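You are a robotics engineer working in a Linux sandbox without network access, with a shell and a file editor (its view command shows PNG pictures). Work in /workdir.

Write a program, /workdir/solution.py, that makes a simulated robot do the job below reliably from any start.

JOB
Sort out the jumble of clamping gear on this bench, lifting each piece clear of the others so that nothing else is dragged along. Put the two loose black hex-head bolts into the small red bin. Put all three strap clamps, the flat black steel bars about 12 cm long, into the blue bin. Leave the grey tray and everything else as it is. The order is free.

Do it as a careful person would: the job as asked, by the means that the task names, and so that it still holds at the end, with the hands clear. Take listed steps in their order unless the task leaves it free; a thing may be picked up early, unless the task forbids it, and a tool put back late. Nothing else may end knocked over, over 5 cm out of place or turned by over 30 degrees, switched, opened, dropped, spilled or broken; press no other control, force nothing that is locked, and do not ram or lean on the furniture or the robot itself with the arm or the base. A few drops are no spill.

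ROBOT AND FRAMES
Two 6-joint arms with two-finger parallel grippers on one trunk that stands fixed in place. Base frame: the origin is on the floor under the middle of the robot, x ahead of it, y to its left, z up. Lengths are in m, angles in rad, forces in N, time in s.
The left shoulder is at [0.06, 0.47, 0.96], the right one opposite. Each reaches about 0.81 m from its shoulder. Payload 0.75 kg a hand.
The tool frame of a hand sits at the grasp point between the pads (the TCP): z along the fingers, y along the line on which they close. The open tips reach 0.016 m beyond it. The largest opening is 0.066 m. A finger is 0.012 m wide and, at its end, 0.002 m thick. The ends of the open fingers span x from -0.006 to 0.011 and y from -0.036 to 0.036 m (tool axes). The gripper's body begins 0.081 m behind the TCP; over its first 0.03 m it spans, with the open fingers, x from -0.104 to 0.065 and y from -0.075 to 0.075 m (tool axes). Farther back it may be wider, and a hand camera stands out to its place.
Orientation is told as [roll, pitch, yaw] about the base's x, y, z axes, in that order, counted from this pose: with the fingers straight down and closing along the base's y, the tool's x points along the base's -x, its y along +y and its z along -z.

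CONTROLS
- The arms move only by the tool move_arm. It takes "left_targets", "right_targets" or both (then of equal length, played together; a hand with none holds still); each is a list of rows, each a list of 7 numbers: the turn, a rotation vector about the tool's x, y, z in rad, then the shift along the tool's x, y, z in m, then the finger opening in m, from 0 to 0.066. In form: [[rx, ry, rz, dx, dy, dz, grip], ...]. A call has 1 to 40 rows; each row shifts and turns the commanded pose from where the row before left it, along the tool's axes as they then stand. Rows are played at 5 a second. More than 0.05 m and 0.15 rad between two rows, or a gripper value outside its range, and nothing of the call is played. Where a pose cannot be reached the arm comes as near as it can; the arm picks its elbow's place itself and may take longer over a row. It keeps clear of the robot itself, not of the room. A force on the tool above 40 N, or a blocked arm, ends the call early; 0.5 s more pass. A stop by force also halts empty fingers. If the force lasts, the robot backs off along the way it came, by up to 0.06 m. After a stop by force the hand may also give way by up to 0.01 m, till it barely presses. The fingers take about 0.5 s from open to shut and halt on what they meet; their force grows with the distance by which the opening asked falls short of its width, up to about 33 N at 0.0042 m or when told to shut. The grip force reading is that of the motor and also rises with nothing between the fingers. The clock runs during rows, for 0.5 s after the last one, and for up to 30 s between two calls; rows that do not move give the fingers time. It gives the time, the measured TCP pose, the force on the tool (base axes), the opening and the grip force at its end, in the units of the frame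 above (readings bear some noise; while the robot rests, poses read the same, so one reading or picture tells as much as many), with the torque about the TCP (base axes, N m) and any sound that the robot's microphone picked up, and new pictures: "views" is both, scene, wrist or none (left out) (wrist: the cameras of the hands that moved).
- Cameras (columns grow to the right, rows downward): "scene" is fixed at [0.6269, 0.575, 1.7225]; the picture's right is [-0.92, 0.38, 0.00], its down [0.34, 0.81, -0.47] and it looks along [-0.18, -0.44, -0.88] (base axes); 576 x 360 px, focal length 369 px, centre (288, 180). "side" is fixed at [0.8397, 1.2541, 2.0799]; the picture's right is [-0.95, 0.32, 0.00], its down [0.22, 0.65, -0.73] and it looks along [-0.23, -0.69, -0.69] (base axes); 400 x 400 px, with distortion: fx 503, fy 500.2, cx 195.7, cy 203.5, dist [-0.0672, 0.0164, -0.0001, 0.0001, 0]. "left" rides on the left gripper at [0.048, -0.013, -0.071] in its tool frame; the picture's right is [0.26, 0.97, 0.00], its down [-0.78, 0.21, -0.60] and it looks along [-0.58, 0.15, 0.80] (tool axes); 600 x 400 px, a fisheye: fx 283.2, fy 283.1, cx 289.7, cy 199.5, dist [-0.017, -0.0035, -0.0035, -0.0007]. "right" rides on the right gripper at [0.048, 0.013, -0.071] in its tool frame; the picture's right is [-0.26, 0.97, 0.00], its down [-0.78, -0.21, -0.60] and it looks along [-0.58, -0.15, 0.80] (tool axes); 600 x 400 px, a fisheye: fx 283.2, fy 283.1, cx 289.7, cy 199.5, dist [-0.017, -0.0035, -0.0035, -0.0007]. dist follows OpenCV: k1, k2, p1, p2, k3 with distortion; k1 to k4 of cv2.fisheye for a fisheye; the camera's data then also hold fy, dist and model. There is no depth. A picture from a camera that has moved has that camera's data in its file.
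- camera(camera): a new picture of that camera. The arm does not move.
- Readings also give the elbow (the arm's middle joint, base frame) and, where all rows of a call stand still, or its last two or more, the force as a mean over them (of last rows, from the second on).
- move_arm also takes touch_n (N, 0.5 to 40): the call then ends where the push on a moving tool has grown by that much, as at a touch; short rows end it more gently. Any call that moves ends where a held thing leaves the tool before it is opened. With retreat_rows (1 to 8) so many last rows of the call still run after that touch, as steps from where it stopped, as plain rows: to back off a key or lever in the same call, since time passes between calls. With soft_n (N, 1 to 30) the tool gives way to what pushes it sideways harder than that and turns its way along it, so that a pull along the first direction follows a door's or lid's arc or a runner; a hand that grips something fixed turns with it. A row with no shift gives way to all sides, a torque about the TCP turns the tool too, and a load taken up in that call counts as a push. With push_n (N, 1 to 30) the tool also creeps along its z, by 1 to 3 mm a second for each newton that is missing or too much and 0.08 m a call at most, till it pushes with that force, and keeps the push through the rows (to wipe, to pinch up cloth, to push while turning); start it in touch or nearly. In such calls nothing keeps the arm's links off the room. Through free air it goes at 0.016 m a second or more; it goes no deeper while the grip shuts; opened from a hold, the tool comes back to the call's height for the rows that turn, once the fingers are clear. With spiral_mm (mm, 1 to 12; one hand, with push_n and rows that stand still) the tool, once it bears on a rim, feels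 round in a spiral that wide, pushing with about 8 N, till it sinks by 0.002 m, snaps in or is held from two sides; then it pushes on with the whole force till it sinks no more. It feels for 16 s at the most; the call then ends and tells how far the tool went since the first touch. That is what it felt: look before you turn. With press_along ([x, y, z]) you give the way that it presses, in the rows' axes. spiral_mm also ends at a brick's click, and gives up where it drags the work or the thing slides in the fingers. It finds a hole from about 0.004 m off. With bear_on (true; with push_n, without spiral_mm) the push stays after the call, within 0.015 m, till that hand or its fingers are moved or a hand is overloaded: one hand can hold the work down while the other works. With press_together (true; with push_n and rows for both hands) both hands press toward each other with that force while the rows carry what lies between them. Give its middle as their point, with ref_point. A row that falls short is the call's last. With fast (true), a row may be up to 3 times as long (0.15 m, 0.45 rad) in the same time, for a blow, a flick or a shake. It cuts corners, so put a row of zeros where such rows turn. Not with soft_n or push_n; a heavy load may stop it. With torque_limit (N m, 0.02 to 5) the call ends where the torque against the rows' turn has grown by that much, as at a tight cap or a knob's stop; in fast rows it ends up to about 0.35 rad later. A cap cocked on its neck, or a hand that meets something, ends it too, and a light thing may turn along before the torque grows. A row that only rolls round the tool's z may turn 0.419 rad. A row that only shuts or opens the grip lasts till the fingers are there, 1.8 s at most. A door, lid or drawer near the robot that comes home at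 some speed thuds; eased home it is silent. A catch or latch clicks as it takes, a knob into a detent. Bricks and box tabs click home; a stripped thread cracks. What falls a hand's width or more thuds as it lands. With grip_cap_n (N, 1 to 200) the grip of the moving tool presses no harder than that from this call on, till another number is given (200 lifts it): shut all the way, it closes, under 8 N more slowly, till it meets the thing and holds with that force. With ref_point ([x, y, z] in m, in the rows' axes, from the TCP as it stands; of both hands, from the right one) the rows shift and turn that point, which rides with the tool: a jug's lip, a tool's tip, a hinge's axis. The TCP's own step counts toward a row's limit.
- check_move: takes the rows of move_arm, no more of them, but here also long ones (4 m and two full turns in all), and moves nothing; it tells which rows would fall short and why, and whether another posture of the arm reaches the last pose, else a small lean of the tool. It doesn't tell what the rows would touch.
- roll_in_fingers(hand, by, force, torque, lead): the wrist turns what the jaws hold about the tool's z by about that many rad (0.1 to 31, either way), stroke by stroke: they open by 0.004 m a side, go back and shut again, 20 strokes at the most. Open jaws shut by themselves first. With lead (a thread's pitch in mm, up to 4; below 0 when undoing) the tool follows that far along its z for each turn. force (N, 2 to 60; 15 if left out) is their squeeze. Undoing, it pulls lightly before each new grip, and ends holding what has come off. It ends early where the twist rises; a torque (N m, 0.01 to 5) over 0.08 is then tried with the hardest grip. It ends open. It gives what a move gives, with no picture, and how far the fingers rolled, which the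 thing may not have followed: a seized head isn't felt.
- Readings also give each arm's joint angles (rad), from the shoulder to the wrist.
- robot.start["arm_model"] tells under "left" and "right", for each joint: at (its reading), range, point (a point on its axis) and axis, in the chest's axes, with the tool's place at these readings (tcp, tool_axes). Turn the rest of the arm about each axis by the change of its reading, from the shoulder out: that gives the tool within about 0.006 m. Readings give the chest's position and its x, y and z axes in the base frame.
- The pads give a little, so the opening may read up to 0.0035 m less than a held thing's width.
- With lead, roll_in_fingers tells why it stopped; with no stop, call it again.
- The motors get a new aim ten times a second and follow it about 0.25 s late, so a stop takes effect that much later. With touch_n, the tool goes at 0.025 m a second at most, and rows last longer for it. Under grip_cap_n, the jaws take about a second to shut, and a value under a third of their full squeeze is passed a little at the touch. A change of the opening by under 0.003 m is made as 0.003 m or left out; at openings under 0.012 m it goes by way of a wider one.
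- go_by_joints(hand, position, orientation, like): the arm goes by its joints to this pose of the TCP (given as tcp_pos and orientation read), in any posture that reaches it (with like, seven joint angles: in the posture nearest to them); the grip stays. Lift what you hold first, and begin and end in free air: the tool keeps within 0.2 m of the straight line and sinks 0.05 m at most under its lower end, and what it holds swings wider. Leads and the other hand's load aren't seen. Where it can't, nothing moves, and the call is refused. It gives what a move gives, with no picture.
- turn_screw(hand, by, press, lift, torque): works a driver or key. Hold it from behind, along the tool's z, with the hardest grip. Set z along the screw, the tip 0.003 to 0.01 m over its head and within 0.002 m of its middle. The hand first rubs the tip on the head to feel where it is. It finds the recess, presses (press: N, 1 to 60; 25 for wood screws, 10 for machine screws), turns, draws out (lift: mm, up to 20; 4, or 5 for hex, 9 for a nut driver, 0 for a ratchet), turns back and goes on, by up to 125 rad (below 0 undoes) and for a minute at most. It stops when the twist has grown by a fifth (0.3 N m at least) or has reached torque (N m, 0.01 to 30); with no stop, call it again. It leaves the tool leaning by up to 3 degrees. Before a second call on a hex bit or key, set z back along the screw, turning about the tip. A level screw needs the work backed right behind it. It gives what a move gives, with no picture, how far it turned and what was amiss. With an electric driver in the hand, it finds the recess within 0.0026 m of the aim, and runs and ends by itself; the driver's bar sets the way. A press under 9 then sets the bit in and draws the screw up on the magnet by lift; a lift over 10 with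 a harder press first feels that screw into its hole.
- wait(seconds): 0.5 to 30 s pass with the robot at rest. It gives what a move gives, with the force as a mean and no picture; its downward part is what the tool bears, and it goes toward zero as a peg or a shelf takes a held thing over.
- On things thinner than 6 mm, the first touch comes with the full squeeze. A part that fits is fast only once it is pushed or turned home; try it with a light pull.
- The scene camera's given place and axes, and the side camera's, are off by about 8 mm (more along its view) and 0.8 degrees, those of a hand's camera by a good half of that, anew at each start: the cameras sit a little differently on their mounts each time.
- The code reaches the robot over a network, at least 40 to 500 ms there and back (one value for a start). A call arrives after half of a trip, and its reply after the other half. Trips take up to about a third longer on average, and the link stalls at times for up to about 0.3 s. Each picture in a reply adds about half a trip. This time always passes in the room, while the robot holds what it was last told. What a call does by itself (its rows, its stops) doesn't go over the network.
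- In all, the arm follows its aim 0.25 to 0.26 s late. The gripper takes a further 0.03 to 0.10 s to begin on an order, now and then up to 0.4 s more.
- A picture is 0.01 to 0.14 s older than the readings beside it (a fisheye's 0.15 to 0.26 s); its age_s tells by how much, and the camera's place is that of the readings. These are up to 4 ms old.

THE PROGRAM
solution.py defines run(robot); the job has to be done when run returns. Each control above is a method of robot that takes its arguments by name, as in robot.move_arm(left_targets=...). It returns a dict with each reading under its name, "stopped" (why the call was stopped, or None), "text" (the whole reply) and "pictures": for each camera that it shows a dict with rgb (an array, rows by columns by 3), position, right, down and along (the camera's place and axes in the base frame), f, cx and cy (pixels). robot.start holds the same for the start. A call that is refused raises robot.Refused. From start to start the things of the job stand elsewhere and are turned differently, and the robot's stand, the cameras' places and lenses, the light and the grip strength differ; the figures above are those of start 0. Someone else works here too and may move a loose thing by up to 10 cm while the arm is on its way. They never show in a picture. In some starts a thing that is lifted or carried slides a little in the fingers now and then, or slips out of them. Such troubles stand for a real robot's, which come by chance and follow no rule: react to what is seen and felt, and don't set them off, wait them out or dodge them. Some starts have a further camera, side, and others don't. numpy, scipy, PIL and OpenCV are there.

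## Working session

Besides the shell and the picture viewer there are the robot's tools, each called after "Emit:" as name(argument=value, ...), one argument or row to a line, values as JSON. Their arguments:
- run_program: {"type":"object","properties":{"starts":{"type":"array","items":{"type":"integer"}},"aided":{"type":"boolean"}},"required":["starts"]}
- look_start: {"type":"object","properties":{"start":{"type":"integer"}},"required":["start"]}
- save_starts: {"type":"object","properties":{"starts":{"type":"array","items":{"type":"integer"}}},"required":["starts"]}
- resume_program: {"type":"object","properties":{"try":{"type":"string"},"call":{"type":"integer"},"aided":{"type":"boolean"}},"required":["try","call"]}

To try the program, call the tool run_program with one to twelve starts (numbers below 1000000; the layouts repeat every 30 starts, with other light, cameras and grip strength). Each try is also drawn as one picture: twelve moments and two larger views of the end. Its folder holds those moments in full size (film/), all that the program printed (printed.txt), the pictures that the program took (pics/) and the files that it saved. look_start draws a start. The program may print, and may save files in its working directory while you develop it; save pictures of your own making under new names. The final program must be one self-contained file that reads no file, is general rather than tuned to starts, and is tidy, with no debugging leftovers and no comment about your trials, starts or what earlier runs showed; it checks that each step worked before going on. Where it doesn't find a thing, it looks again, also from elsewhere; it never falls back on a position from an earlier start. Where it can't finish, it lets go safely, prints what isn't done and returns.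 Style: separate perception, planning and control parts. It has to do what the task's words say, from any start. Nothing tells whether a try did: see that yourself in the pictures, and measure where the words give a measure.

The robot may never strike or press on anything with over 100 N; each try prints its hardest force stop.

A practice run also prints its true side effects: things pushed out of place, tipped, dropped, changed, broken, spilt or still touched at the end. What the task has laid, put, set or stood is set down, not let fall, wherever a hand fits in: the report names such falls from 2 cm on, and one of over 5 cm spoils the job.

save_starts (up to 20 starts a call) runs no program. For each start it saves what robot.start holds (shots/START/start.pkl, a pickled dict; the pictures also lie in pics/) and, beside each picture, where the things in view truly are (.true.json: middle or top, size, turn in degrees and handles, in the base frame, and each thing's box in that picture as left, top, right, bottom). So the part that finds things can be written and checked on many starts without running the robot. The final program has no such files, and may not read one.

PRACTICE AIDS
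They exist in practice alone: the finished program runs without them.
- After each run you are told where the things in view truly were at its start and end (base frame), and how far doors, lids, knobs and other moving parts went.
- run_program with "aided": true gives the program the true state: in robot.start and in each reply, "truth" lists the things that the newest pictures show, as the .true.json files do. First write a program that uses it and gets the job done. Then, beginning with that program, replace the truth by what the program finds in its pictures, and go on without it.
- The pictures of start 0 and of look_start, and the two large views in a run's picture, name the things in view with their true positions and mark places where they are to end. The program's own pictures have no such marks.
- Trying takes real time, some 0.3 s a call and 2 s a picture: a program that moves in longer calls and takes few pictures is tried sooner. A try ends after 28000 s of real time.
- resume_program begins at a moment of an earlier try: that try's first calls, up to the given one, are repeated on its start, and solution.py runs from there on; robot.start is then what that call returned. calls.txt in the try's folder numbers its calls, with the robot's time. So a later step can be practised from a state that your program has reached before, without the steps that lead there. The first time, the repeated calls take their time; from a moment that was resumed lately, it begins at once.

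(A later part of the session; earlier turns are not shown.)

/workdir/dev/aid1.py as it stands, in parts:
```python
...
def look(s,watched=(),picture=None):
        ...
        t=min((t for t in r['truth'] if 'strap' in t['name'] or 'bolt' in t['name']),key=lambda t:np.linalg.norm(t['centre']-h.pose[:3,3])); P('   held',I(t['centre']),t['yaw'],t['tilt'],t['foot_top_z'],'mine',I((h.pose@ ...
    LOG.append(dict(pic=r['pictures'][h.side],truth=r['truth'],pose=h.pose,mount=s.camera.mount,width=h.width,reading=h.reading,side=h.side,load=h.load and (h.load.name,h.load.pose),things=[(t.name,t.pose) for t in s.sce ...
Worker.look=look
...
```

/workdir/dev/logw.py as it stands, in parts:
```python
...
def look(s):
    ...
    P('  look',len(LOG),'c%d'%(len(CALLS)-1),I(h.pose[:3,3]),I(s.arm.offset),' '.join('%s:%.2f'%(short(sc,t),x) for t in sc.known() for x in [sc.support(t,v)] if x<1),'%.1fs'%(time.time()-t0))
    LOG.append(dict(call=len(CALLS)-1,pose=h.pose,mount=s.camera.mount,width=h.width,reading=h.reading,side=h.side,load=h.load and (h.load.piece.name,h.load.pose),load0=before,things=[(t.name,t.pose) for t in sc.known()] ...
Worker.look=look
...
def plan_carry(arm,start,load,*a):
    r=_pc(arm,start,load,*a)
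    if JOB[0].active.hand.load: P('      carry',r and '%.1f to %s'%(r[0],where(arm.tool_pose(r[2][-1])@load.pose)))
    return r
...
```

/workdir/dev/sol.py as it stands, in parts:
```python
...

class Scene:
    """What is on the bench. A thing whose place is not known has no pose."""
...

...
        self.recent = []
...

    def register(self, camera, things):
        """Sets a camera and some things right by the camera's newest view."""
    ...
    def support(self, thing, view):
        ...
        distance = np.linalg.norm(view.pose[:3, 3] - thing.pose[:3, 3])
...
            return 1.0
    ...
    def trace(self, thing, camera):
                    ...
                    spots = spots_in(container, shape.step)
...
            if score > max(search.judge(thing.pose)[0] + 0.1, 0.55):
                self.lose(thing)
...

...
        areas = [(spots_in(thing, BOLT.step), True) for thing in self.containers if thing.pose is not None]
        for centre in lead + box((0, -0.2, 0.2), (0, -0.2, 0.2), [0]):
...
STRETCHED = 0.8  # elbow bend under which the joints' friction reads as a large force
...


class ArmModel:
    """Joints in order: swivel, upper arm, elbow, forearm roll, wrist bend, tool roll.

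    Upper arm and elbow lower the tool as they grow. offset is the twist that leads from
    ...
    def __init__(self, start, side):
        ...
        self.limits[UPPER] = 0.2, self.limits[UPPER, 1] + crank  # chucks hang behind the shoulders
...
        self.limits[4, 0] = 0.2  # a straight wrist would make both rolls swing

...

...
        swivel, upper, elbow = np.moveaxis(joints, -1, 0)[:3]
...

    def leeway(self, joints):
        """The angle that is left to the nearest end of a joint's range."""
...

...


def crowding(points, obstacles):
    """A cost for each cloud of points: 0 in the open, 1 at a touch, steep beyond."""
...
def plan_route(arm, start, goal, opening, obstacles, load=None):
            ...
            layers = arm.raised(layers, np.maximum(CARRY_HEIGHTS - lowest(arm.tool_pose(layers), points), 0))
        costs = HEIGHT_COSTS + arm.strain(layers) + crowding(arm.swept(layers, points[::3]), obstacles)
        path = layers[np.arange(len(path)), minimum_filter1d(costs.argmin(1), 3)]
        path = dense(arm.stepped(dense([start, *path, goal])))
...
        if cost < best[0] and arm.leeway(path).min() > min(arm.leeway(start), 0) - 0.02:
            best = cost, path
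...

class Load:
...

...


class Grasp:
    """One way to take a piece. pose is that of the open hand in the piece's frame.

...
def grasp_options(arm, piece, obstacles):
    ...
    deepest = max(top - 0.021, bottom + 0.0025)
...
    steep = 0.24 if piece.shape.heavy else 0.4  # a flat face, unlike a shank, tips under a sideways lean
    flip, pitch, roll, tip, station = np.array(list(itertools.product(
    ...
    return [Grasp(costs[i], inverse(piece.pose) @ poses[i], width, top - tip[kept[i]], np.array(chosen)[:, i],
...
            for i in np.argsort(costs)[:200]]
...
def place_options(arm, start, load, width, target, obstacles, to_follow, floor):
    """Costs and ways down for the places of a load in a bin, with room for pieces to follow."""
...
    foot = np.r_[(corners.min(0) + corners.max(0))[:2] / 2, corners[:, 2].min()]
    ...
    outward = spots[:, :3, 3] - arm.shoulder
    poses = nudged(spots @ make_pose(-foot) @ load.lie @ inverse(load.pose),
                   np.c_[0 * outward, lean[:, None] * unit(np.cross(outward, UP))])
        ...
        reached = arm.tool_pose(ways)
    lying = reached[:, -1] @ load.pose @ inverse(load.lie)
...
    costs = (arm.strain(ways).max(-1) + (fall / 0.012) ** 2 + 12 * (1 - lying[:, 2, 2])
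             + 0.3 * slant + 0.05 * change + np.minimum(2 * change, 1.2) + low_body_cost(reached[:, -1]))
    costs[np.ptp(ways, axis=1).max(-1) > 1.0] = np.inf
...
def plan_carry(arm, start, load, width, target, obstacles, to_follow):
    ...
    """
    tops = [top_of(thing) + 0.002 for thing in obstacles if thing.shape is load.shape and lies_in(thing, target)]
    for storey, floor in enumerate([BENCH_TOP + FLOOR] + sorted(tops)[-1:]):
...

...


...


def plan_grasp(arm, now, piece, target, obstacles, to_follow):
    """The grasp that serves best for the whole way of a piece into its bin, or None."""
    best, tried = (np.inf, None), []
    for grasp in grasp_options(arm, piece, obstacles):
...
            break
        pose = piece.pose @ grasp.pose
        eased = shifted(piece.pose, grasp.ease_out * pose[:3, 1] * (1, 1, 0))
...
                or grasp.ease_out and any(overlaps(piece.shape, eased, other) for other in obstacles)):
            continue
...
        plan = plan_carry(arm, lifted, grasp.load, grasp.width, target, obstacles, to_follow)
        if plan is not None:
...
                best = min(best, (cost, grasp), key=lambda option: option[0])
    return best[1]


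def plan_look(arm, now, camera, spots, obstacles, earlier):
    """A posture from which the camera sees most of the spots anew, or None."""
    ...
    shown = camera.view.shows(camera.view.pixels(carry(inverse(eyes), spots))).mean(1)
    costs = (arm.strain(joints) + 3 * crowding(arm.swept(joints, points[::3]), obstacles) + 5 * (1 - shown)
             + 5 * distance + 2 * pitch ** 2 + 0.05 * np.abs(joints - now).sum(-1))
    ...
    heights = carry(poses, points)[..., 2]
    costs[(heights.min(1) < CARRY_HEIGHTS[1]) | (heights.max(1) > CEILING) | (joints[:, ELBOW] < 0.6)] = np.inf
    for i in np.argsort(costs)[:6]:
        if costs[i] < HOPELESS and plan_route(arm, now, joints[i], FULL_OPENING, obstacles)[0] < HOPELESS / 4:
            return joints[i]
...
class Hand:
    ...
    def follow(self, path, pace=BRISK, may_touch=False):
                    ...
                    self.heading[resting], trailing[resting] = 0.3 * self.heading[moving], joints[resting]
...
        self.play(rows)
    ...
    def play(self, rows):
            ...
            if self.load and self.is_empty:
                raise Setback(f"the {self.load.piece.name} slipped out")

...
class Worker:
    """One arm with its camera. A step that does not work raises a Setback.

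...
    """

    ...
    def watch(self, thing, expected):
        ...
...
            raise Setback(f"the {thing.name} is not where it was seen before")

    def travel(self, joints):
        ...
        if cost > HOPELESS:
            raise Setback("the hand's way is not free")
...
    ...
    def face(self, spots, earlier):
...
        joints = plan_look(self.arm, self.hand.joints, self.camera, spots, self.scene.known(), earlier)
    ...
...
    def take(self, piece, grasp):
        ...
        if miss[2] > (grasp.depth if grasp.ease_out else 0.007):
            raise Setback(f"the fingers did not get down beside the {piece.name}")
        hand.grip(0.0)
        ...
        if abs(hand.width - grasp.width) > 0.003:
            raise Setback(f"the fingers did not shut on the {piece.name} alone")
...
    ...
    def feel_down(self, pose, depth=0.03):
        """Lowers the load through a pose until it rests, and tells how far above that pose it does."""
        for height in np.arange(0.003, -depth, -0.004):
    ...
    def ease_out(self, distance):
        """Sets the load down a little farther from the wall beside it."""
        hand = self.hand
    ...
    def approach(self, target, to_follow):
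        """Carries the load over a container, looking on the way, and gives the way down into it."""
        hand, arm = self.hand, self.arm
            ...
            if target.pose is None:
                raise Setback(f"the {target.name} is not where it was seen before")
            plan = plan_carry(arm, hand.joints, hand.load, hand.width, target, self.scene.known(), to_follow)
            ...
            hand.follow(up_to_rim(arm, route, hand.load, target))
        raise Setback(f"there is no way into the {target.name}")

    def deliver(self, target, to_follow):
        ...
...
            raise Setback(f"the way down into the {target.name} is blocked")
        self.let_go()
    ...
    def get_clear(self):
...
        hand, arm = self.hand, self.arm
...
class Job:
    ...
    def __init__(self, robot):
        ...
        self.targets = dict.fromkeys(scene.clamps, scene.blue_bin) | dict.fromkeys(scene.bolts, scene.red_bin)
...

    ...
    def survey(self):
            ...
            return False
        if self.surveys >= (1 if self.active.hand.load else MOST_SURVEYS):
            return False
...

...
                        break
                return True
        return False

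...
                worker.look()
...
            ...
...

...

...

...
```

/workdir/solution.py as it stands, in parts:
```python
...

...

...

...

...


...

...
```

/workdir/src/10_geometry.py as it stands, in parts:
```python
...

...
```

```bash
cd /workdir && PYTHONPATH=dev python3 - <<'P'
from ed import *
# perception
between('50_scene.py','    def follow_load(self, load):','class Scene:','\n')
sub('50_scene.py','            self.follow_load(load)\n','')
sub('50_scene.py','''    def register(self, camera, things):''','''    def stir(self, place):
        """Allows for the things around a place having been nudged by a hand."""
        self.recent = []
        for thing in self.known(self.beam):
            if np.linalg.norm(thing.pose[:3, 3] - place) < 0.17:
                self.estimate.loosen(thing, level_spread(0.002, 0.002 / thing.shape.radius))

    def register(self, camera, things):''')
sub('50_scene.py','''        if outline.share_in_view < 0.25 or distance > (0.3 if thing in self.pieces else 0.45):''','''        least_share, most_distance = (0.45, 0.25) if thing in self.pieces else (0.25, 0.45)
        if outline.share_in_view < least_share or distance > most_distance:''')
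sub('50_scene.py','''            score, pose = (search.candidates(spots, shape.rank == CONTAINER) + [(0, None)])[0]
''','''            score, pose = max(search.candidates(spots, shape.rank == CONTAINER), default=(0, None),
                              key=lambda found: found[0] + 0.08 * within(found[1], thing.pose, 0.02, 0.3))
''')
between('50_scene.py','    def areas_to_search(self):','        areas = [(spots_in','''    def areas_around(self, lead):
        """Spots where a piece may lie, area by area from a place on, and whether each has walls."""
        lead = np.r_[lead[:2], BENCH_TOP]
''')
sub('10_geometry.py','''def box(xs''','''def within(a, b, distance, angle):
    return bool(np.less(gap_between(a, b), (distance, angle)).all())


def box(xs''')
# arm
sub('60_arm.py','''        self.limits[ELBOW] = 0.2, self.limits[ELBOW, 1] - crank
''','''        self.limits[ELBOW] = 0.33, self.limits[ELBOW, 1] - crank  # a straight elbow locks
''')
sub('60_arm.py','''    def leeway(self, joints):''','''    def swept(self, joints, points):
        """Where points of the tool's frame and the forearm's sides are in some postures."""
        swivel, upper, elbow = np.moveaxis(joints, -1, 0)[:3]
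        forearm = make_pose(self.shoulder + self.upper * (about(2, swivel) @ about(1, upper))[..., 2],
                            about(2, swivel) @ about(1, upper + elbow))
        return np.concatenate([carry(self.tool_pose(joints), points), carry(forearm, FOREARM_POINTS)], -2)

    def leeway(self, joints):''')
sub('60_arm.py','''

class ArmModel:''','''FOREARM_POINTS = box((-0.02, 0.02), (-0.033, 0.033), np.linspace(0.06, 0.26, 9))


class ArmModel:''')
# plan
sub('65_plan.py','crowding(carry(arm.tool_pose(layers), points[::3]), obstacles)','crowding(arm.swept(layers, points[::3]), obstacles)')
sub('65_plan.py','''        cost = crowding(carry(arm.tool_pose(path), points), obstacles).max() + 0.15 * rank
''','''        costs = crowding(arm.swept(path, points), obstacles)
        unavoidable = max(costs[0] - 3, 0)
        cost = costs.max() - unavoidable + 0.5 * costs.mean() + 0.15 * rank
''')
sub('65_plan.py','''class Grasp:
''','''class Load:
    """A piece in the fingers. pose is in the tool's frame, lie in the piece's upright frame."""

    def __init__(self, piece, pose, lie):
        self.piece, self.shape, self.pose, self.lie = piece, piece.shape, pose, lie


class Grasp:
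''')
sub('65_plan.py','Thing(piece.name, piece.shape, inverse(held[i]) @ lie))','Load(piece, inverse(held[i]) @ lie, lie))')
sub('65_plan.py','''    piece_pose = arm.tool_pose(start) @ load.pose
    lie = inverse(upright_frame(piece_pose)) @ piece_pose
    corners = carry(lie, load.shape.corners)''','''    corners = carry(load.lie, load.shape.corners)''')
sub('65_plan.py','make_pose(-foot) @ lie @','make_pose(-foot) @ load.lie @')
sub('65_plan.py','load.pose @ inverse(lie)','load.pose @ inverse(load.lie)')
sub('65_plan.py','''    tips = [deepest] + [z for z in top - (0.016, 0.01) if z > deepest + 0.003]
''','''    tips = [deepest] + [z for z in top - (0.016, 0.01, 0.007) if z > deepest + 0.003 and piece.shape.heavy]
''')
sub('65_plan.py','''+ 0.3 * slant + 0.05 * np.abs(ways[:, 0] - start).sum(-1) + low_body''','''+ 0.3 * slant + 0.05 * change + np.minimum(2 * change, 1.2) + low_body''')
sub('65_plan.py','''    fall = lying[:, 2, 3] + foot[2] - floor
''','''    fall, change = lying[:, 2, 3] + foot[2] - floor, np.abs(ways[:, 0] - start).sum(-1)
''')
between('65_plan.py','def plan_grasp(','def plan_look(','''def over(arm, pose, opening):
    """The postures straight above a grasp, up to the height at which the hand travels."""
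    return plumb_path(arm, pose, np.linspace(0, CARRY_HEIGHTS[0] - lowest(pose, hand_points(opening)), 9))


def plan_lift(arm, pose, load, obstacles):
    """The way up from a grasp, which begins by drawing the piece away from its neighbours."""
    shifts = np.vstack([(0, 0), ring(0.004, 8), ring(0.008, 8)]) @ levelled(pose)[:3, :2].T
    points = carry(shifted(pose, shifts + 0.008 * UP), hand_points(0.02, load))
    shift = shifts[np.argmin(sum(crowding(points, [thing]) for thing in obstacles) + 3 * np.abs(shifts).sum(1))]
    return plumb_path(arm, shifted(pose, shift), np.linspace(0.006, 0.05, 5),
                      least_upper_for(load.shape, arm.joints(pose)))


def plan_grasp(arm, now, piece, target, obstacles, to_follow):
    """The grasp that serves best for the whole way of a piece into its bin, or None."""
    best, tried = (np.inf, None), []
    for grasp in grasp_options(arm, piece, obstacles):
        if grasp.cost > min(best[0], HOPELESS) or best[0] < grasp.cost + 0.35 * len(tried) + 1.2 < HOPELESS:
            break
        pose = piece.pose @ grasp.pose
        eased = shifted(piece.pose, grasp.ease_out * pose[:3, 1] * (1, 1, 0))
        if (any(within(grasp.pose, other, 0.012, 0.13) for other in tried)
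                or grasp.ease_out and any(overlaps(piece.shape, eased, other) for other in obstacles)):
            continue
        tried.append(grasp.pose)
        lifted = plan_lift(arm, pose, grasp.load, obstacles)[-1]
        plan = plan_carry(arm, lifted, grasp.load, grasp.width, target, obstacles, to_follow)
        if plan is not None:
            above = over(arm, pose, grasp.opening)[-1]
            coming = plan_route(arm, now, above, FULL_OPENING, obstacles)[0]
            if coming < HOPELESS:
                cost = grasp.cost + coming + plan[0] + 0.05 * np.abs(above - now).sum()
                best = min(best, (cost, grasp), key=lambda option: option[0])
    return best[1]


''')
sub('65_plan.py','crowding(carry(poses, points[::3]), obstacles) + 5 * (1 - shown)','3 * crowding(arm.swept(joints, points[::3]), obstacles) + 5 * (1 - shown)')
sub('65_plan.py','''(heights.max(1) > CEILING)] = np.inf''','''(heights.max(1) > CEILING) | (joints[:, ELBOW] < 0.6)] = np.inf''')
sub('65_plan.py','obstacles)[0] < HOPELESS / 2:','obstacles)[0] < HOPELESS / 4:')
# control
sub('70_control.py','''            rows += self.rows_to(joints - self.lag(joints))''','''            aim = joints - self.lag(joints)
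            aim[ELBOW] = max(aim[ELBOW], 0.22)
            rows += self.rows_to(aim)''')
sub('70_control.py','self.load.name','self.load.piece.name')
P
cat > src/80_worker.py <<'E'
# --------------------------------------------------------------------------------------
# The steps of one arm
# --------------------------------------------------------------------------------------

class Worker:
    """One arm with its camera. A step that does not work raises a Setback.

    way_out holds the postures by which the hand came down among the things, lowest first.
    """

    def __init__(self, hand, camera, scene):
        self.hand, self.arm, self.camera, self.scene = hand, hand.arm, camera, scene
        self.parked, self.way_out = False, []

    def take_picture(self):
        hand, camera = self.hand, self.camera
        doubt = camera.advance(hand.picture(), hand.reading, hand.width, hand.load)
        self.scene.estimate.loosen(camera, doubt)

    def look(self):
        self.take_picture()
        self.scene.see(self.camera)
        self.arm.offset = self.camera.offset

    def watch(self, thing, expected):
        self.look()
        if thing.pose is None or not within(thing.pose, expected, 0.008, 0.12):
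            raise Setback(f"the {thing.name} is not where it was seen before")

    def travel(self, joints):
        cost, route = plan_route(self.arm, self.hand.joints, joints, FULL_OPENING, self.scene.known())
        if cost > HOPELESS:
            raise Setback("the hand's way is not free")
        self.parked, self.way_out, self.hand.opening = False, [], FULL_OPENING
        self.hand.follow(route)

    def face(self, spots, earlier):
        """Brings the camera to see the spots from a new place, and tells whether there is one."""
        joints = plan_look(self.arm, self.hand.joints, self.camera, spots, self.scene.known(), earlier)
        if joints is not None:
            earlier.append((self.arm.tool_pose(joints) @ self.camera.mount)[:3, 3])
            self.travel(joints)
        return joints is not None

    def park(self):
        if not self.parked:
            swivel = -0.15 * np.sign(self.arm.shoulder[1])
            self.travel(self.arm.with_wrist(swivel, *DRAWN_IN - (0.0, 0.25), FINGERS_DOWN))
            self.parked = True

    def least_upper(self):
        return least_upper_for(self.hand.load.shape, self.hand.joints) if self.hand.load else -np.inf

    def rise(self, heights, pose, may_touch=False):
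        """Moves through heights above a pose, and tells by how much it misses the last."""
        return self.hand.follow(plumb_path(self.arm, pose, heights, self.least_upper()), GENTLE, may_touch)

    def take(self, piece, grasp):
        hand, planned_for = self.hand, piece.pose
        self.travel(over(self.arm, piece.pose @ grasp.pose, grasp.opening)[-1])
        self.watch(piece, planned_for)
        pose, hand.opening = piece.pose @ grasp.pose, grasp.opening
        self.way_out = over(self.arm, pose, grasp.opening)
        hover = top_of(piece) + 0.015 - lowest(pose, hand_points(grasp.opening))
        self.rise([hover], pose)
        self.watch(piece, planned_for)
        miss = self.rise(np.linspace(hover - 0.008, 0, 3), piece.pose @ grasp.pose, may_touch=True)
        if miss[2] > (grasp.depth if grasp.ease_out else 0.007):
            raise Setback(f"the fingers did not get down beside the {piece.name}")
        hand.grip(0.0)
        self.scene.lose(piece)
        if abs(hand.width - grasp.width) > 0.003:
            raise Setback(f"the fingers did not shut on the {piece.name} alone")
        hand.load = Load(piece, shifted(grasp.load.pose, -miss @ hand.pose[:3, :3] * (1, 0, 1)), grasp.load.lie)
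        self.scene.stir(hand.pose[:3, 3])

    def lift(self):
        self.hand.follow(plan_lift(self.arm, self.hand.pose, self.hand.load, self.scene.known()), GENTLE)

    def feel_down(self, pose, depth=0.03):
        """Lowers the load through a pose until it rests, and tells how far above that pose it does."""
        for height in np.arange(0.003, -depth, -0.004):
            if self.rise([height], pose, may_touch=True)[2] > 0.0045:
                break
        self.rise([0.0], self.hand.pose, may_touch=True)
        return self.hand.pose[2, 3] - pose[2, 3]

    def let_go(self):
        hand, load = self.hand, self.hand.load
        self.scene.stir(hand.pose[:3, 3])
        self.scene.place(load.piece, settled(load.shape, hand.pose @ load.pose))
        hand.load = None
        self.get_clear()

    def ease_out(self, distance):
        """Sets the load down a little farther from the wall beside it."""
        hand = self.hand
        pose = shifted(hand.pose, distance * unit(hand.pose[:3, 1] * (1, 1, 0)))
        self.rise([0.008], hand.pose)
        self.rise([0.008], pose)
        self.way_out = over(self.arm, pose, hand.width)[:-2]
        self.feel_down(pose)
        self.let_go()

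    def approach(self, target, to_follow):
        """Carries the load over a container, looking on the way, and gives the way down into it."""
        hand, arm = self.hand, self.arm
        for _ in range(7):
            self.look()
            if target.pose is None:
                raise Setback(f"the {target.name} is not where it was seen before")
            plan = plan_carry(arm, hand.joints, hand.load, hand.width, target, self.scene.known(), to_follow)
            if plan is None:
                break
            _, route, way = plan
            if within(hand.pose, arm.tool_pose(way[0]), 0.015, 0.15):
                return way
            self.way_out = []
            hand.follow(up_to_rim(arm, route, hand.load, target))
        raise Setback(f"there is no way into the {target.name}")

    def deliver(self, target, to_follow):
        hand, way = self.hand, self.approach(target, to_follow)
        self.way_out = way[::-1]
        if hand.follow(way[1:-1], GENTLE)[2] > 0.02 or self.feel_down(self.arm.tool_pose(way[-1])) > 0.025:
            raise Setback(f"the way down into the {target.name} is blocked")
        self.let_go()
        hand.grip(FULL_OPENING)
        self.look()

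    def put_down_here(self):
        hand = self.hand
        self.way_out = [hand.joints]
        self.feel_down(hand.pose, lowest(hand.pose @ hand.load.pose, hand.load.shape.corners) - BENCH_TOP + 0.01)
        self.let_go()

    def get_clear(self):
        """Takes the hand back up from among the things, with nothing in it but its load."""
        hand, arm = self.hand, self.arm
        if hand.load and hand.is_empty:
            hand.load.piece.last_seen, hand.load = hand.pose @ hand.load.pose, None
        if not hand.load and hand.opening == 0:
            hand.grip(hand.width + RELEASE_PLAY)
        higher = [joints for joints in self.way_out if arm.tool_pose(joints)[2, 3] > hand.pose[2, 3] + 0.008]
        if higher:
            path = arm.with_upper_arm(np.array(higher), self.least_upper())
            hand.follow([hand.joints, *path[arm.leeway(path) > -0.02]], 2 * GENTLE)
        self.way_out = []
E
PYTHONPATH=dev python3 - <<'P'
from ed import *
sub('65_plan.py','''def crowding(''','''def top_of(thing):
    return carry(thing.pose, thing.shape.corners)[:, 2].max()


def crowding(''')
sub('65_plan.py','''    tops = [carry(thing.pose, thing.shape.corners)[:, 2].max() + 0.002
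            for thing in obstacles''','''    tops = [top_of(thing) + 0.002 for thing in obstacles''')
between('90_job.py','    def seek(self','    def choose(self):','''    def seek(self, thorough):
        """Looks for a missing piece: at first near where it should be, and later all around."""
        for piece, target in self.targets.items():
            lead = self.scene.tray.pose if piece.last_seen is None else piece.last_seen
            if piece.pose is None and lead is not None and self.searches[piece] <= thorough:
                self.searches[piece] += 1
                everywhere = thorough and piece not in self.delivered
                for spots, walled in self.scene.areas_around(lead[:3, 3])[:None if everywhere else 2]:
                    if self.search_area(piece, spots, 0.5 if walled else 0.56):
                        self.searches[piece] = 0
                        break
                return True
        return False

    def search_area(self, piece, spots, least_score):
        """Looks at an area from several places, and tells whether the piece was found."""
        near, other = self.workers_near(spots.mean(0))
        if np.linalg.norm(other.arm.shoulder - spots.mean(0)) > 0.7:
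            other = near
        viewpoints = []
        for worker in (near, near, near, other):
            if self.call_out(worker).face(spots[::len(spots) // 40], viewpoints):
                worker.look()
                if len(viewpoints) > 1:
                    self.scene.find_pieces(worker.camera, spots, least_score, tilting=len(viewpoints) > 2)
            if piece.pose is not None:
                return True
        return False

''')
sub('90_job.py','LOOKS_PER_AREA = 4\n','')
sub('90_job.py','for piece, target in self.targets.items():\n            lead','for piece in self.scene.pieces:\n            lead')
sub('90_job.py','''        self.picks = dict.fromkeys(scene.pieces, 0)
        self.surveys, self.deliveries, self.looks, self.viewpoints = 0, 0, 0, []''','''        self.picks, self.searches = dict.fromkeys(scene.pieces, 0), dict.fromkeys(scene.pieces, 0)
        self.surveys, self.viewpoints, self.deliveries, self.delivered = 0, [], 0, set()''')
sub('90_job.py','''        self.deliveries, self.looks, self.viewpoints = 0, 0, []
''','''        self.deliveries = 0
        self.delivered.discard(piece)
''')
sub('90_job.py','1 if self.active.piece else','1 if self.active.hand.load else')
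between('90_job.py','        worker, piece = self.active, self.active.piece','    def withdraw','''        worker, load = self.active, self.active.hand.load
        if not load:
            return False
        self.deliveries += 1
        if self.deliveries <= MOST_DELIVERIES:
            worker.deliver(self.targets[load.piece], self.to_follow(load.piece))
            self.delivered.add(load.piece)
        elif self.deliveries == MOST_DELIVERIES + 1:
            worker.deliver(self.scene.tray, 0)
        else:
            worker.put_down_here()
        return True

    def recover(self):
        if not self.set_back:
            return False
        self.scene.stir(self.active.hand.pose[:3, 3])
        self.active.get_clear()
        self.set_back = False
        return True

''')
sub('90_job.py','lambda: self.seek(2), self.pick, self.seek]','lambda: self.seek(False), self.pick,\n                     lambda: self.seek(True)]')
sub('/workdir/dev/logw.py','JOB[0].active.piece','JOB[0].active.hand.load')
sub('/workdir/dev/logw.py','h.load.name','h.load.piece.name')
sub('/workdir/dev/logw.py',""",'load %s'%I(twist_between(before,h.load.pose))[::2] if h.load else ''""","")
sub('/workdir/dev/logw.py',"wrap(Worker,'get_clear',lambda s:'')\n","")
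P
cat > dev/fake.py <<'E'
"""kinematic harness: real Job logic + planners, perfect perception. usage: fake.py mode starts..."""
from tools import *
import sol,time,io,contextlib
class R:
    class Refused(Exception): pass
def simulate(s,change=None,verbose=False):
    r=R(); r.start=start(s); job=Job(r); sc=job.scene; A=true_things(truth(s)); info=dict(beam=1,q3=9,picks=0,bin=1,piece=1,lean=0,tilt=0,cost=[]); 
    if change: info['change']=change(A,np.random.default_rng(s))
    def ff():
        for t in sc.fixtures+sc.pieces:
            a=next(a for a in A if a.shape is t.shape); A.remove(a); t.pose=a.pose
    sc.find_fixtures=ff
    for w in job.workers:
        def mk(w):
            h=w.hand
            def follow(path,pace=BRISK,may_touch=False):
                p=dense(h.paced(path,pace)); h.joints=p[-1]; h.reading=h.motors.tool_pose(p[-1])
                if not h.load and h.opening>0: h.width=h.opening
                P=h.arm.swept(p,hand_points(h.width,h.load)); g=lambda t:t.shape.bulk.distance(carry(inverse(t.pose),P),.05).min(-1)
                b=g(sc.beam)
                if b.min()<b[0]-.001: info['beam']=min(info['beam'],b.min())
                info['q3']=min(info['q3'],p[:,2].min()); info['bin']=min(info['bin'],g(sc.blue_bin).min(),g(sc.red_bin).min())
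                for t in sc.pieces:
                    if lies_in(t,job.targets[t]) and h.load: info['piece']=min(info['piece'],g(t).min())
                if h.load: info['lean']=max(info['lean'],np.arccos((h.arm.tool_pose(p)@h.load.pose@inverse(h.load.lie))[:,2,2].min().clip(-1,1)))
                if verbose: print('  ',h.side,len(p),I(h.pose[:3,3]),I(p[-1]),I(b.min()))
                return np.zeros(3)
            def grip(o): h.opening=o; h.width=o or w.gw
            h.follow,h.grip=follow,grip; w.look=lambda:None; tk=w.take; lg=w.let_go
            def take(p,g): w.gw=g.width; info['picks']+=1; info['cost'].append(round(float(g.cost),1)); tk(p,g)
            def let_go(): info['tilt']=max(info['tilt'],np.arccos((h.pose@h.load.pose@inverse(h.load.lie))[2,2].clip(-1,1))); lg()
            w.take,w.let_go=take,let_go
        mk(w)
    o=io.StringIO(); t0=time.time()
    with contextlib.redirect_stdout(sys.stdout if verbose else o): job.run()
    print(s,'beam %d q3 %.2f bin %d pc %d lean %.2f tilt %.2f'%(1e3*info['beam'],info['q3'],1e3*info['bin'],1e3*info['piece'],info['lean'],info['tilt']),info['cost'],info.get('change',''),'%.0fs'%(time.time()-t0),*sorted({l[:42] for l in o.getvalue().splitlines()}),flush=True)
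    return job
def mover(shapes):
    def f(A,rng):
        tray=next(a for a in A if a.shape is TRAY); t=rng.choice([a for a in A if a.shape in shapes])
        for _ in range(200):
            d=np.r_[ring(rng.uniform(.03,.1),1,rng.uniform(0,6.3))[0],0]; p=shifted(t.pose,d); c=carry(p,t.shape.corners)-tray.pose[:3,3]
            if c[:,0].min()<-.103 or abs(c[:,1]).max()>.45: continue
            if all(a.shape.distance(carry(inverse(a.pose)@shifted(p,.004*UP),t.shape.points),.01).min()>.002 for a in A if a is not t): break
        else: return 'none'
        t.pose=p; return t.name[:9]+str(I(d[:2]))
    return f
if __name__=='__main__':
    ch={'n':None,'bin':mover([BLUE_BIN]),'red':mover([RED_BIN]),'piece':mover([CLAMP,BOLT])}[sys.argv[1]]
    for s in map(int,sys.argv[2:]): simulate(s,ch)
E
dev/build.sh dev/sol.py; cd dev; export OMP_NUM_THREADS=1; (python3 fake.py n $(seq 0 14) > /tmp/f1 2>&1 & python3 fake.py n $(seq 15 29) > /tmp/f2 2>&1; wait); cat /tmp/f1 /tmp/f2
```

```text
0 beam 13 q3 0.48 bin -3 pc -6 lean 0.43 tilt 0.00 [0.4, 0.2, 3.6, 0.5, 4.5, 1.5]  16s
1 beam 9 q3 0.52 bin -3 pc -1 lean 0.41 tilt 0.12 [0.4, 0.0, 3.9, 0.0, 4.5, 1.7]  23s
2 beam 11 q3 0.74 bin -3 pc -6 lean 0.25 tilt 0.13 [0.4, 0.4, 3.6, 0.5, 1.9, 1.6]  29s
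3 beam 0 q3 0.47 bin -3 pc -1 lean 0.22 tilt 0.12 [0.2, 0.1, 3.9, 0.2, 1.9, 1.6]  30s
4 beam 16 q3 0.47 bin -3 pc -6 lean 0.41 tilt 0.13 [0.4, 0.1, 3.6, 0.5, 4.5, 1.5]  14s
5 beam 0 q3 0.66 bin -3 pc -8 lean 0.36 tilt 0.13 [0.2, 1.6, 4.5, 0.9, 1.9, 1.8]  87s
6 beam 7 q3 0.58 bin -3 pc -2 lean 0.57 tilt 0.06 [0.9, 0.2, 3.6, 0.5, 4.5, 1.5]  19s
7 beam 3 q3 0.57 bin -3 pc -2 lean 0.43 tilt 0.12 [0.4, 0.1, 3.9, 0.2, 1.9, 1.8]  22s
8 beam 11 q3 0.36 bin -3 pc -6 lean 1.65 tilt 0.20 [4.2, 1.1, 3.9, 1.4, 4.5, 1.5]  14s
9 beam 6 q3 0.56 bin -3 pc -5 lean 0.49 tilt 0.09 [0.2, 0.0, 3.6, 0.5, 3.5, 1.6]  21s
10 beam 11 q3 0.56 bin -3 pc -1 lean 0.25 tilt 0.13 [0.2, 0.2, 3.8, 0.4, 1.9, 1.6]  22s
11 beam 11 q3 0.54 bin -3 pc -1 lean 0.24 tilt 0.12 [0.2, 0.0, 3.7, 0.6, 1.9, 1.6]  14s
12 beam 11 q3 0.54 bin -3 pc -1 lean 0.38 tilt 0.01 [0.2, 0.2, 3.8, 0.2, 1.9, 1.6]  23s
13 beam 9 q3 0.47 bin -3 pc -2 lean 0.30 tilt 0.12 [0.4, 0.0, 3.9, 0.2, 1.9, 1.6]  23s
14 beam 10 q3 0.63 bin -3 pc -1 lean 0.41 tilt 0.05 [0.4, 0.2, 3.5, 0.2, 4.5, 1.7]  14s
15 beam 0 q3 0.63 bin -3 pc -3 lean 0.41 tilt 0.26 [0.4, 0.2, 3.9, 0.0, 4.5, 1.7]  37s
16 beam 12 q3 0.47 bin -3 pc -7 lean 0.41 tilt 0.26 [0.4, 0.1, 3.6, 0.3, 4.5, 1.5]  13s
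17 beam 6 q3 0.72 bin -3 pc -8 lean 0.26 tilt 0.26 [0.5, 0.5, 4.6, 1.4, 1.9, 1.6]  59s
18 beam 14 q3 0.38 bin -3 pc -1 lean 1.32 tilt 0.13 [4.6, 1.4, 3.7, 1.2, 4.5, 1.5]  10s
19 beam 13 q3 0.38 bin -3 pc 0 lean 0.19 tilt 0.13 [0.3, 0.3, 3.9, 0.3]  43s Not done: a bolt is not seen in the red bi Setback: the hand's way is not free
20 beam 16 q3 0.47 bin -3 pc -2 lean 0.41 tilt 0.13 [0.4, 0.1, 3.5, 0.3, 4.5, 1.5]  10s
21 beam 16 q3 0.47 bin -3 pc -3 lean 0.41 tilt 0.13 [0.4, 0.2, 3.5, 0.3, 4.5, 1.5]  10s
22 beam -1 q3 0.47 bin -3 pc -1 lean 0.74 tilt 0.12 [0.4, 0.0, 3.9, 0.0, 4.5, 2.2]  31s
23 beam 4 q3 0.47 bin -3 pc -3 lean 0.66 tilt 0.13 [1.2, 0.3, 4.0, 0.5, 1.9, 1.5]  21s
24 beam 11 q3 0.62 bin -3 pc -7 lean 0.22 tilt 0.12 [0.4, 0.0, 3.9, 0.2, 1.9, 1.6]  20s
25 beam 10 q3 0.47 bin -3 pc -3 lean 0.63 tilt 0.13 [1.2, 0.2, 3.8, 0.5, 1.9, 1.5]  16s
26 beam 11 q3 0.63 bin -3 pc -6 lean 0.29 tilt 0.13 [0.4, 0.1, 3.5, 0.2, 1.9, 1.8]  14s
27 beam 11 q3 0.54 bin -3 pc -3 lean 0.24 tilt 0.04 [0.1, 0.1, 3.5, 0.2, 1.9, 1.6]  13s
28 beam -20 q3 0.57 bin -3 pc -3 lean 0.26 tilt 0.26 [0.4, 0.4, 3.9, 1.1]  61s Not done: a bolt is not seen in the red bi Setback: the hand's way is not free
29 beam 7 q3 0.46 bin -3 pc -6 lean 0.83 tilt 0.26 [1.2, 0.9, 4.0, 0.5, 1.9, 1.5]  19s
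```

```bash
cd /workdir && PYTHONPATH=dev python3 - <<'P'
from ed import *
f='/workdir/dev/fake.py'
sub(f,'''                p=dense(h.paced(path,pace)); h.joints''','''                if h.load and may_touch and lowest(h.arm.tool_pose(path[-1])@h.load.pose,h.load.shape.corners)<BENCH_TOP+.002: return .005*UP
                p=dense(h.paced(path,pace)); h.joints''')
sub(f,"info['beam']=min(info['beam'],b.min())","info[h.side]=min(info.get(h.side,1),b.min())")
sub(f,"'beam %d q3","'beam %d,%d q3"); sub(f,"1e3*info['beam'],","1e3*info.get('left',.05),1e3*info.get('right',.05),")
sub(f,"def take(p,g): w.gw","def take(p,g):\n                if verbose: print('take',I(p.pose[:3,3]),(p.pose@g.pose)[2,:2],I([g.opening,g.depth]))\n                w.gw")
P
cd dev; export OMP_NUM_THREADS=1; python3 - <<'P' | cut -c1-100 > /tmp/o
from fake import *
simulate(0,verbose=True); print('=='); simulate(19,verbose=True); print('=='); simulate(8,verbose=True)
P
awk '/==/{n++} n==0' /tmp/o | grep 'right\|take'; awk '/==/{n++} n==1' /tmp/o | uniq | tail -n 14;  awk '/==/{n++} n==2' /tmp/o | head -16
```

```text
   right 18 [ 462 -409  937] [ 150  420 1500    0 1222  150] 50
take [488  22 797] [ 0.322 -0.12 ] [44 21]
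take [425  22 797] [0.426 0.   ] [44 21]
take [472  97 797] [0.523 0.   ] [32 10]
take [472  78 796] [0.426 0.   ] [41 21]
take [486 -73 791] [ 0.222 -0.388] [27 14]
   right 34 [484 -74 879] [ 892  951  887 -464 1143 -784] 17
   right 7 [484 -74 839] [ 892 1004  931 -486 1057 -734] 33
   right 8 [484 -74 796] [ 892 1072  952 -513  980 -685] 45
   right 9 [484 -74 846] [ 892  993  925 -482 1073 -744] 44
   right 54 [ 434 -251  877] [ 503  792 1149   57 1526  164] 22
   right 6 [ 434 -251  843] [ 503  841 1185   57 1441  159] 45
   right 8 [ 434 -251  800] [ 503  914 1211   58 1342  153] 49
   right 2 [ 434 -251  796] [ 503  922 1212   58 1333  153] 49
   right 2 [ 434 -251  796] [ 503  922 1212   58 1333  153] 49
   right 7 [ 434 -251  877] [ 503  792 1149   57 1526  164] 45
take [428 -79 791] [0.296 0.   ] [33 14]
   right 68 [423 -88 874] [ 781  706 1303  104  846 2818] 34
   right 7 [423 -88 834] [ 781  771 1342  115  742 2802] 50
   right 7 [423 -88 796] [ 781  841 1361  128  654 2785] 50
   right 9 [423 -88 846] [ 781  750 1332  112  772 2807] 50
   right 41 [ 423 -211  878] [ 555  719 1254  151 1335  690] 24
   right 6 [ 423 -211  844] [ 555  769 1291  155 1249  676] 42
   right 8 [ 423 -211  800] [ 555  845 1319  162 1146  658] 50
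   right 2 [ 423 -211  796] [ 555  853 1321  162 1137  657] 50
   right 2 [ 423 -211  796] [ 555  853 1321  162 1137  657] 50
   right 7 [ 423 -211  878] [ 555  719 1254  151 1335  690] 42
   right 12 [ 462 -409  937] [ 150  420 1500    0 1222  150] 36
   left 8 [465  73 874] [-892  849 1088  417  960 2050] 50
   left 5 [465  73 848] [-892  886 1114  436  902 2017] 50
   left 7 [465  73 810] [-892  949 1137  468  825 1968] 50
   left 9 [461  73 860] [-898  949  933  374 1148 2133] 50
   left 31 [604  81 893] [-670 1194  380  183 1137 2656] 13
   left 9 [651 156 891] [-498 1194  380   40 1129 3049] 19
   left 6 [651 156 857] [-498 1209  465   42 1029 3044] 22
   left 8 [651 156 813] [-498 1255  521   45  928 3039] 30
   left 2 [651 156 809] [-498 1260  524   45  919 3038] 44
   left 2 [651 156 809] [-498 1260  524   45  919 3038] 48
   left 7 [651 156 891] [-498 1194  380   40 1129 3049] 22
Setback: the hand's way is not free
Not done: a bolt is not seen in the red bin.
19 beam 13,31 q3 0.38 bin 1 pc 7 lean 0.19 tilt 0.13 [0.3, 0.3, 3.9, 0.3]  34s
==
   right 18 [ 462 -409  937] [ 150  420 1500    0 1222  150] 50
take [538 -28 797] [ 0.596 -0.238] [44  7]
   left 31 [537 -21 877] [ -697  1144   614  -491   834 -1955] 46
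   left 5 [537 -21 851] [ -697  1176   642  -519   782 -1915] 50
   left 6 [537 -21 822] [ -697  1219   658  -550   732 -1872] 50
   left 10 [536 -25 872] [ -704  1219   465  -437   956 -2041] 50
   left 48 [707  90 939] [-540 1219  391   60  574  506] 11
   left 37 [702 223 904] [-474 1219  362  433 1057 2387] 13
   left 6 [702 223 869] [-474 1225  469  468  945 2323] 44
   left 8 [702 223 826] [-474 1276  515  504  860 2265] 46
   left 2 [702 223 822] [-474 1282  517  507  853 2260] 50
   left 2 [702 223 822] [-474 1282  517  507  853 2260] 50
   left 7 [702 223 904] [-474 1219  362  433 1057 2387] 44
take [475 -28 797] [ 0.315 -0.238] [44 21]
   left 93 [473 -23 879] [ -860  1068   652   -48  1018 -2374] 38
```

```bash
cd /workdir/dev; export OMP_NUM_THREADS=1; python3 - <<'P'
from tools import *
import json
for s in range(30):
    A=true_things(truth(s)); c=next(a for a in A if a.shape is TRAY).pose[:3,3]; red=next(a for a in A if a.shape is RED_BIN).pose[:3,3];  blue=next(a for a in A if a.shape is BLUE_BIN).pose[:3,3]
    rear=make_pose(c+[.385,-.35,0],about(2,np.arctan2(-.21,-.17)))@make_pose([.6,0,0]); front=next(a for a in A if a.shape is BEAM).pose; g=[]
    for side,b in (('right',rear),('left',front)):
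        arm=ArmModel(start(s),side); q=arm.with_wrist(-.15*np.sign(arm.shoulder[1]),.42,1.5,FINGERS_DOWN)
        g.append(int(1e3*BEAM.distance(carry(inverse(b),arm.swept(q,hand_points(.066))),.3).min()))
    print(s,I(c[:2]),I(red[:2]),I(blue[:2]),g,end=' | ' if s%2==0 else '\n')
print(inverse(front)@rear, np.arctan2(-.21,-.17)-np.arctan2(-.487,-.276))
seen=set()
for s in range(30):
    T=truth(s); c=np.array(next(t for t in T if 'tray' in t['name'])['centre'])*[1,1,0]
    for t in T:
        if 'rear' in t['name'] or 'holder' in t['name']: seen.add((t['name'][-22:],*(np.array(t['centre'])-c).round(2).tolist()))
print(sorted(seen))
P
```

```text
0 [455 -10] [ 435 -230] [640 284] [115, 189] | 1 [405  40] [ 347 -189] [618 356] [45, 120]
2 [405 -10] [ 412 -341] [667 209] [77, 145] | 3 [405 -10] [ 382 -399] [609 264] [77, 145]
4 [455 -10] [ 527 -289] [651 289] [115, 188] | 5 [305  40] [ 348 -196] [598 275] [-28, 33]
6 [455 -10] [ 386 -260] [641 301] [115, 188] | 7 [405 -10] [ 489 -262] [601 279] [77, 145]
8 [505 -60] [ 460 -416] [707 224] [186, 257] | 9 [455  40] [ 406 -198] [617 336] [84, 164]
10 [405 -10] [ 461 -315] [569 294] [77, 145] | 11 [405 -10] [ 391 -307] [550 361] [76, 145]
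12 [405 -10] [ 369 -279] [566 303] [76, 145] | 13 [405 -10] [ 441 -372] [602 278] [77, 145]
14 [405  40] [ 356 -281] [566 305] [45, 120] | 15 [405  40] [ 349 -314] [633 245] [45, 120]
16 [455 -10] [ 428 -376] [648 325] [115, 188] | 17 [405 -10] [ 423 -387] [690 198] [77, 145]
18 [505 -60] [ 506 -372] [704 229] [186, 257] | 19 [455 -10] [ 390 -237] [681 210] [115, 188]
20 [455 -10] [ 417 -258] [588 293] [115, 189] | 21 [455 -10] [ 399 -297] [597 337] [115, 188]
22 [405  40] [ 369 -274] [601 325] [45, 120] | 23 [455 -60] [ 418 -419] [655 259] [147, 213]
24 [405 -10] [ 417 -230] [600 316] [76, 145] | 25 [455 -60] [ 426 -398] [622 265] [147, 213]
26 [405 -10] [ 450 -287] [570 326] [77, 145] | 27 [405 -10] [ 439 -386] [451 233] [76, 145]
28 [405 -10] [ 388 -269] [633 182] [77, 145] | 29 [455 -60] [ 457 -431] [655 144] [147, 213]
[[ 0.986  0.164  0.     0.636]
 [-0.164  0.986  0.     0.266]
 [ 0.     0.     1.     0.   ]
 [ 0.     0.     0.     1.   ]] -0.16492040910549433
[('ar tapping arm housing', 0.22, -0.56, 1.1), ('empty tap holder', -0.42, 0.16, 1.27), ('empty tap holder', -0.01, 0.4, 0.81), ('ing arm gas spring rod', -0.03, -0.7, 1.28), ('pping arm power switch', 0.31, -0.44, 1.19)]
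```

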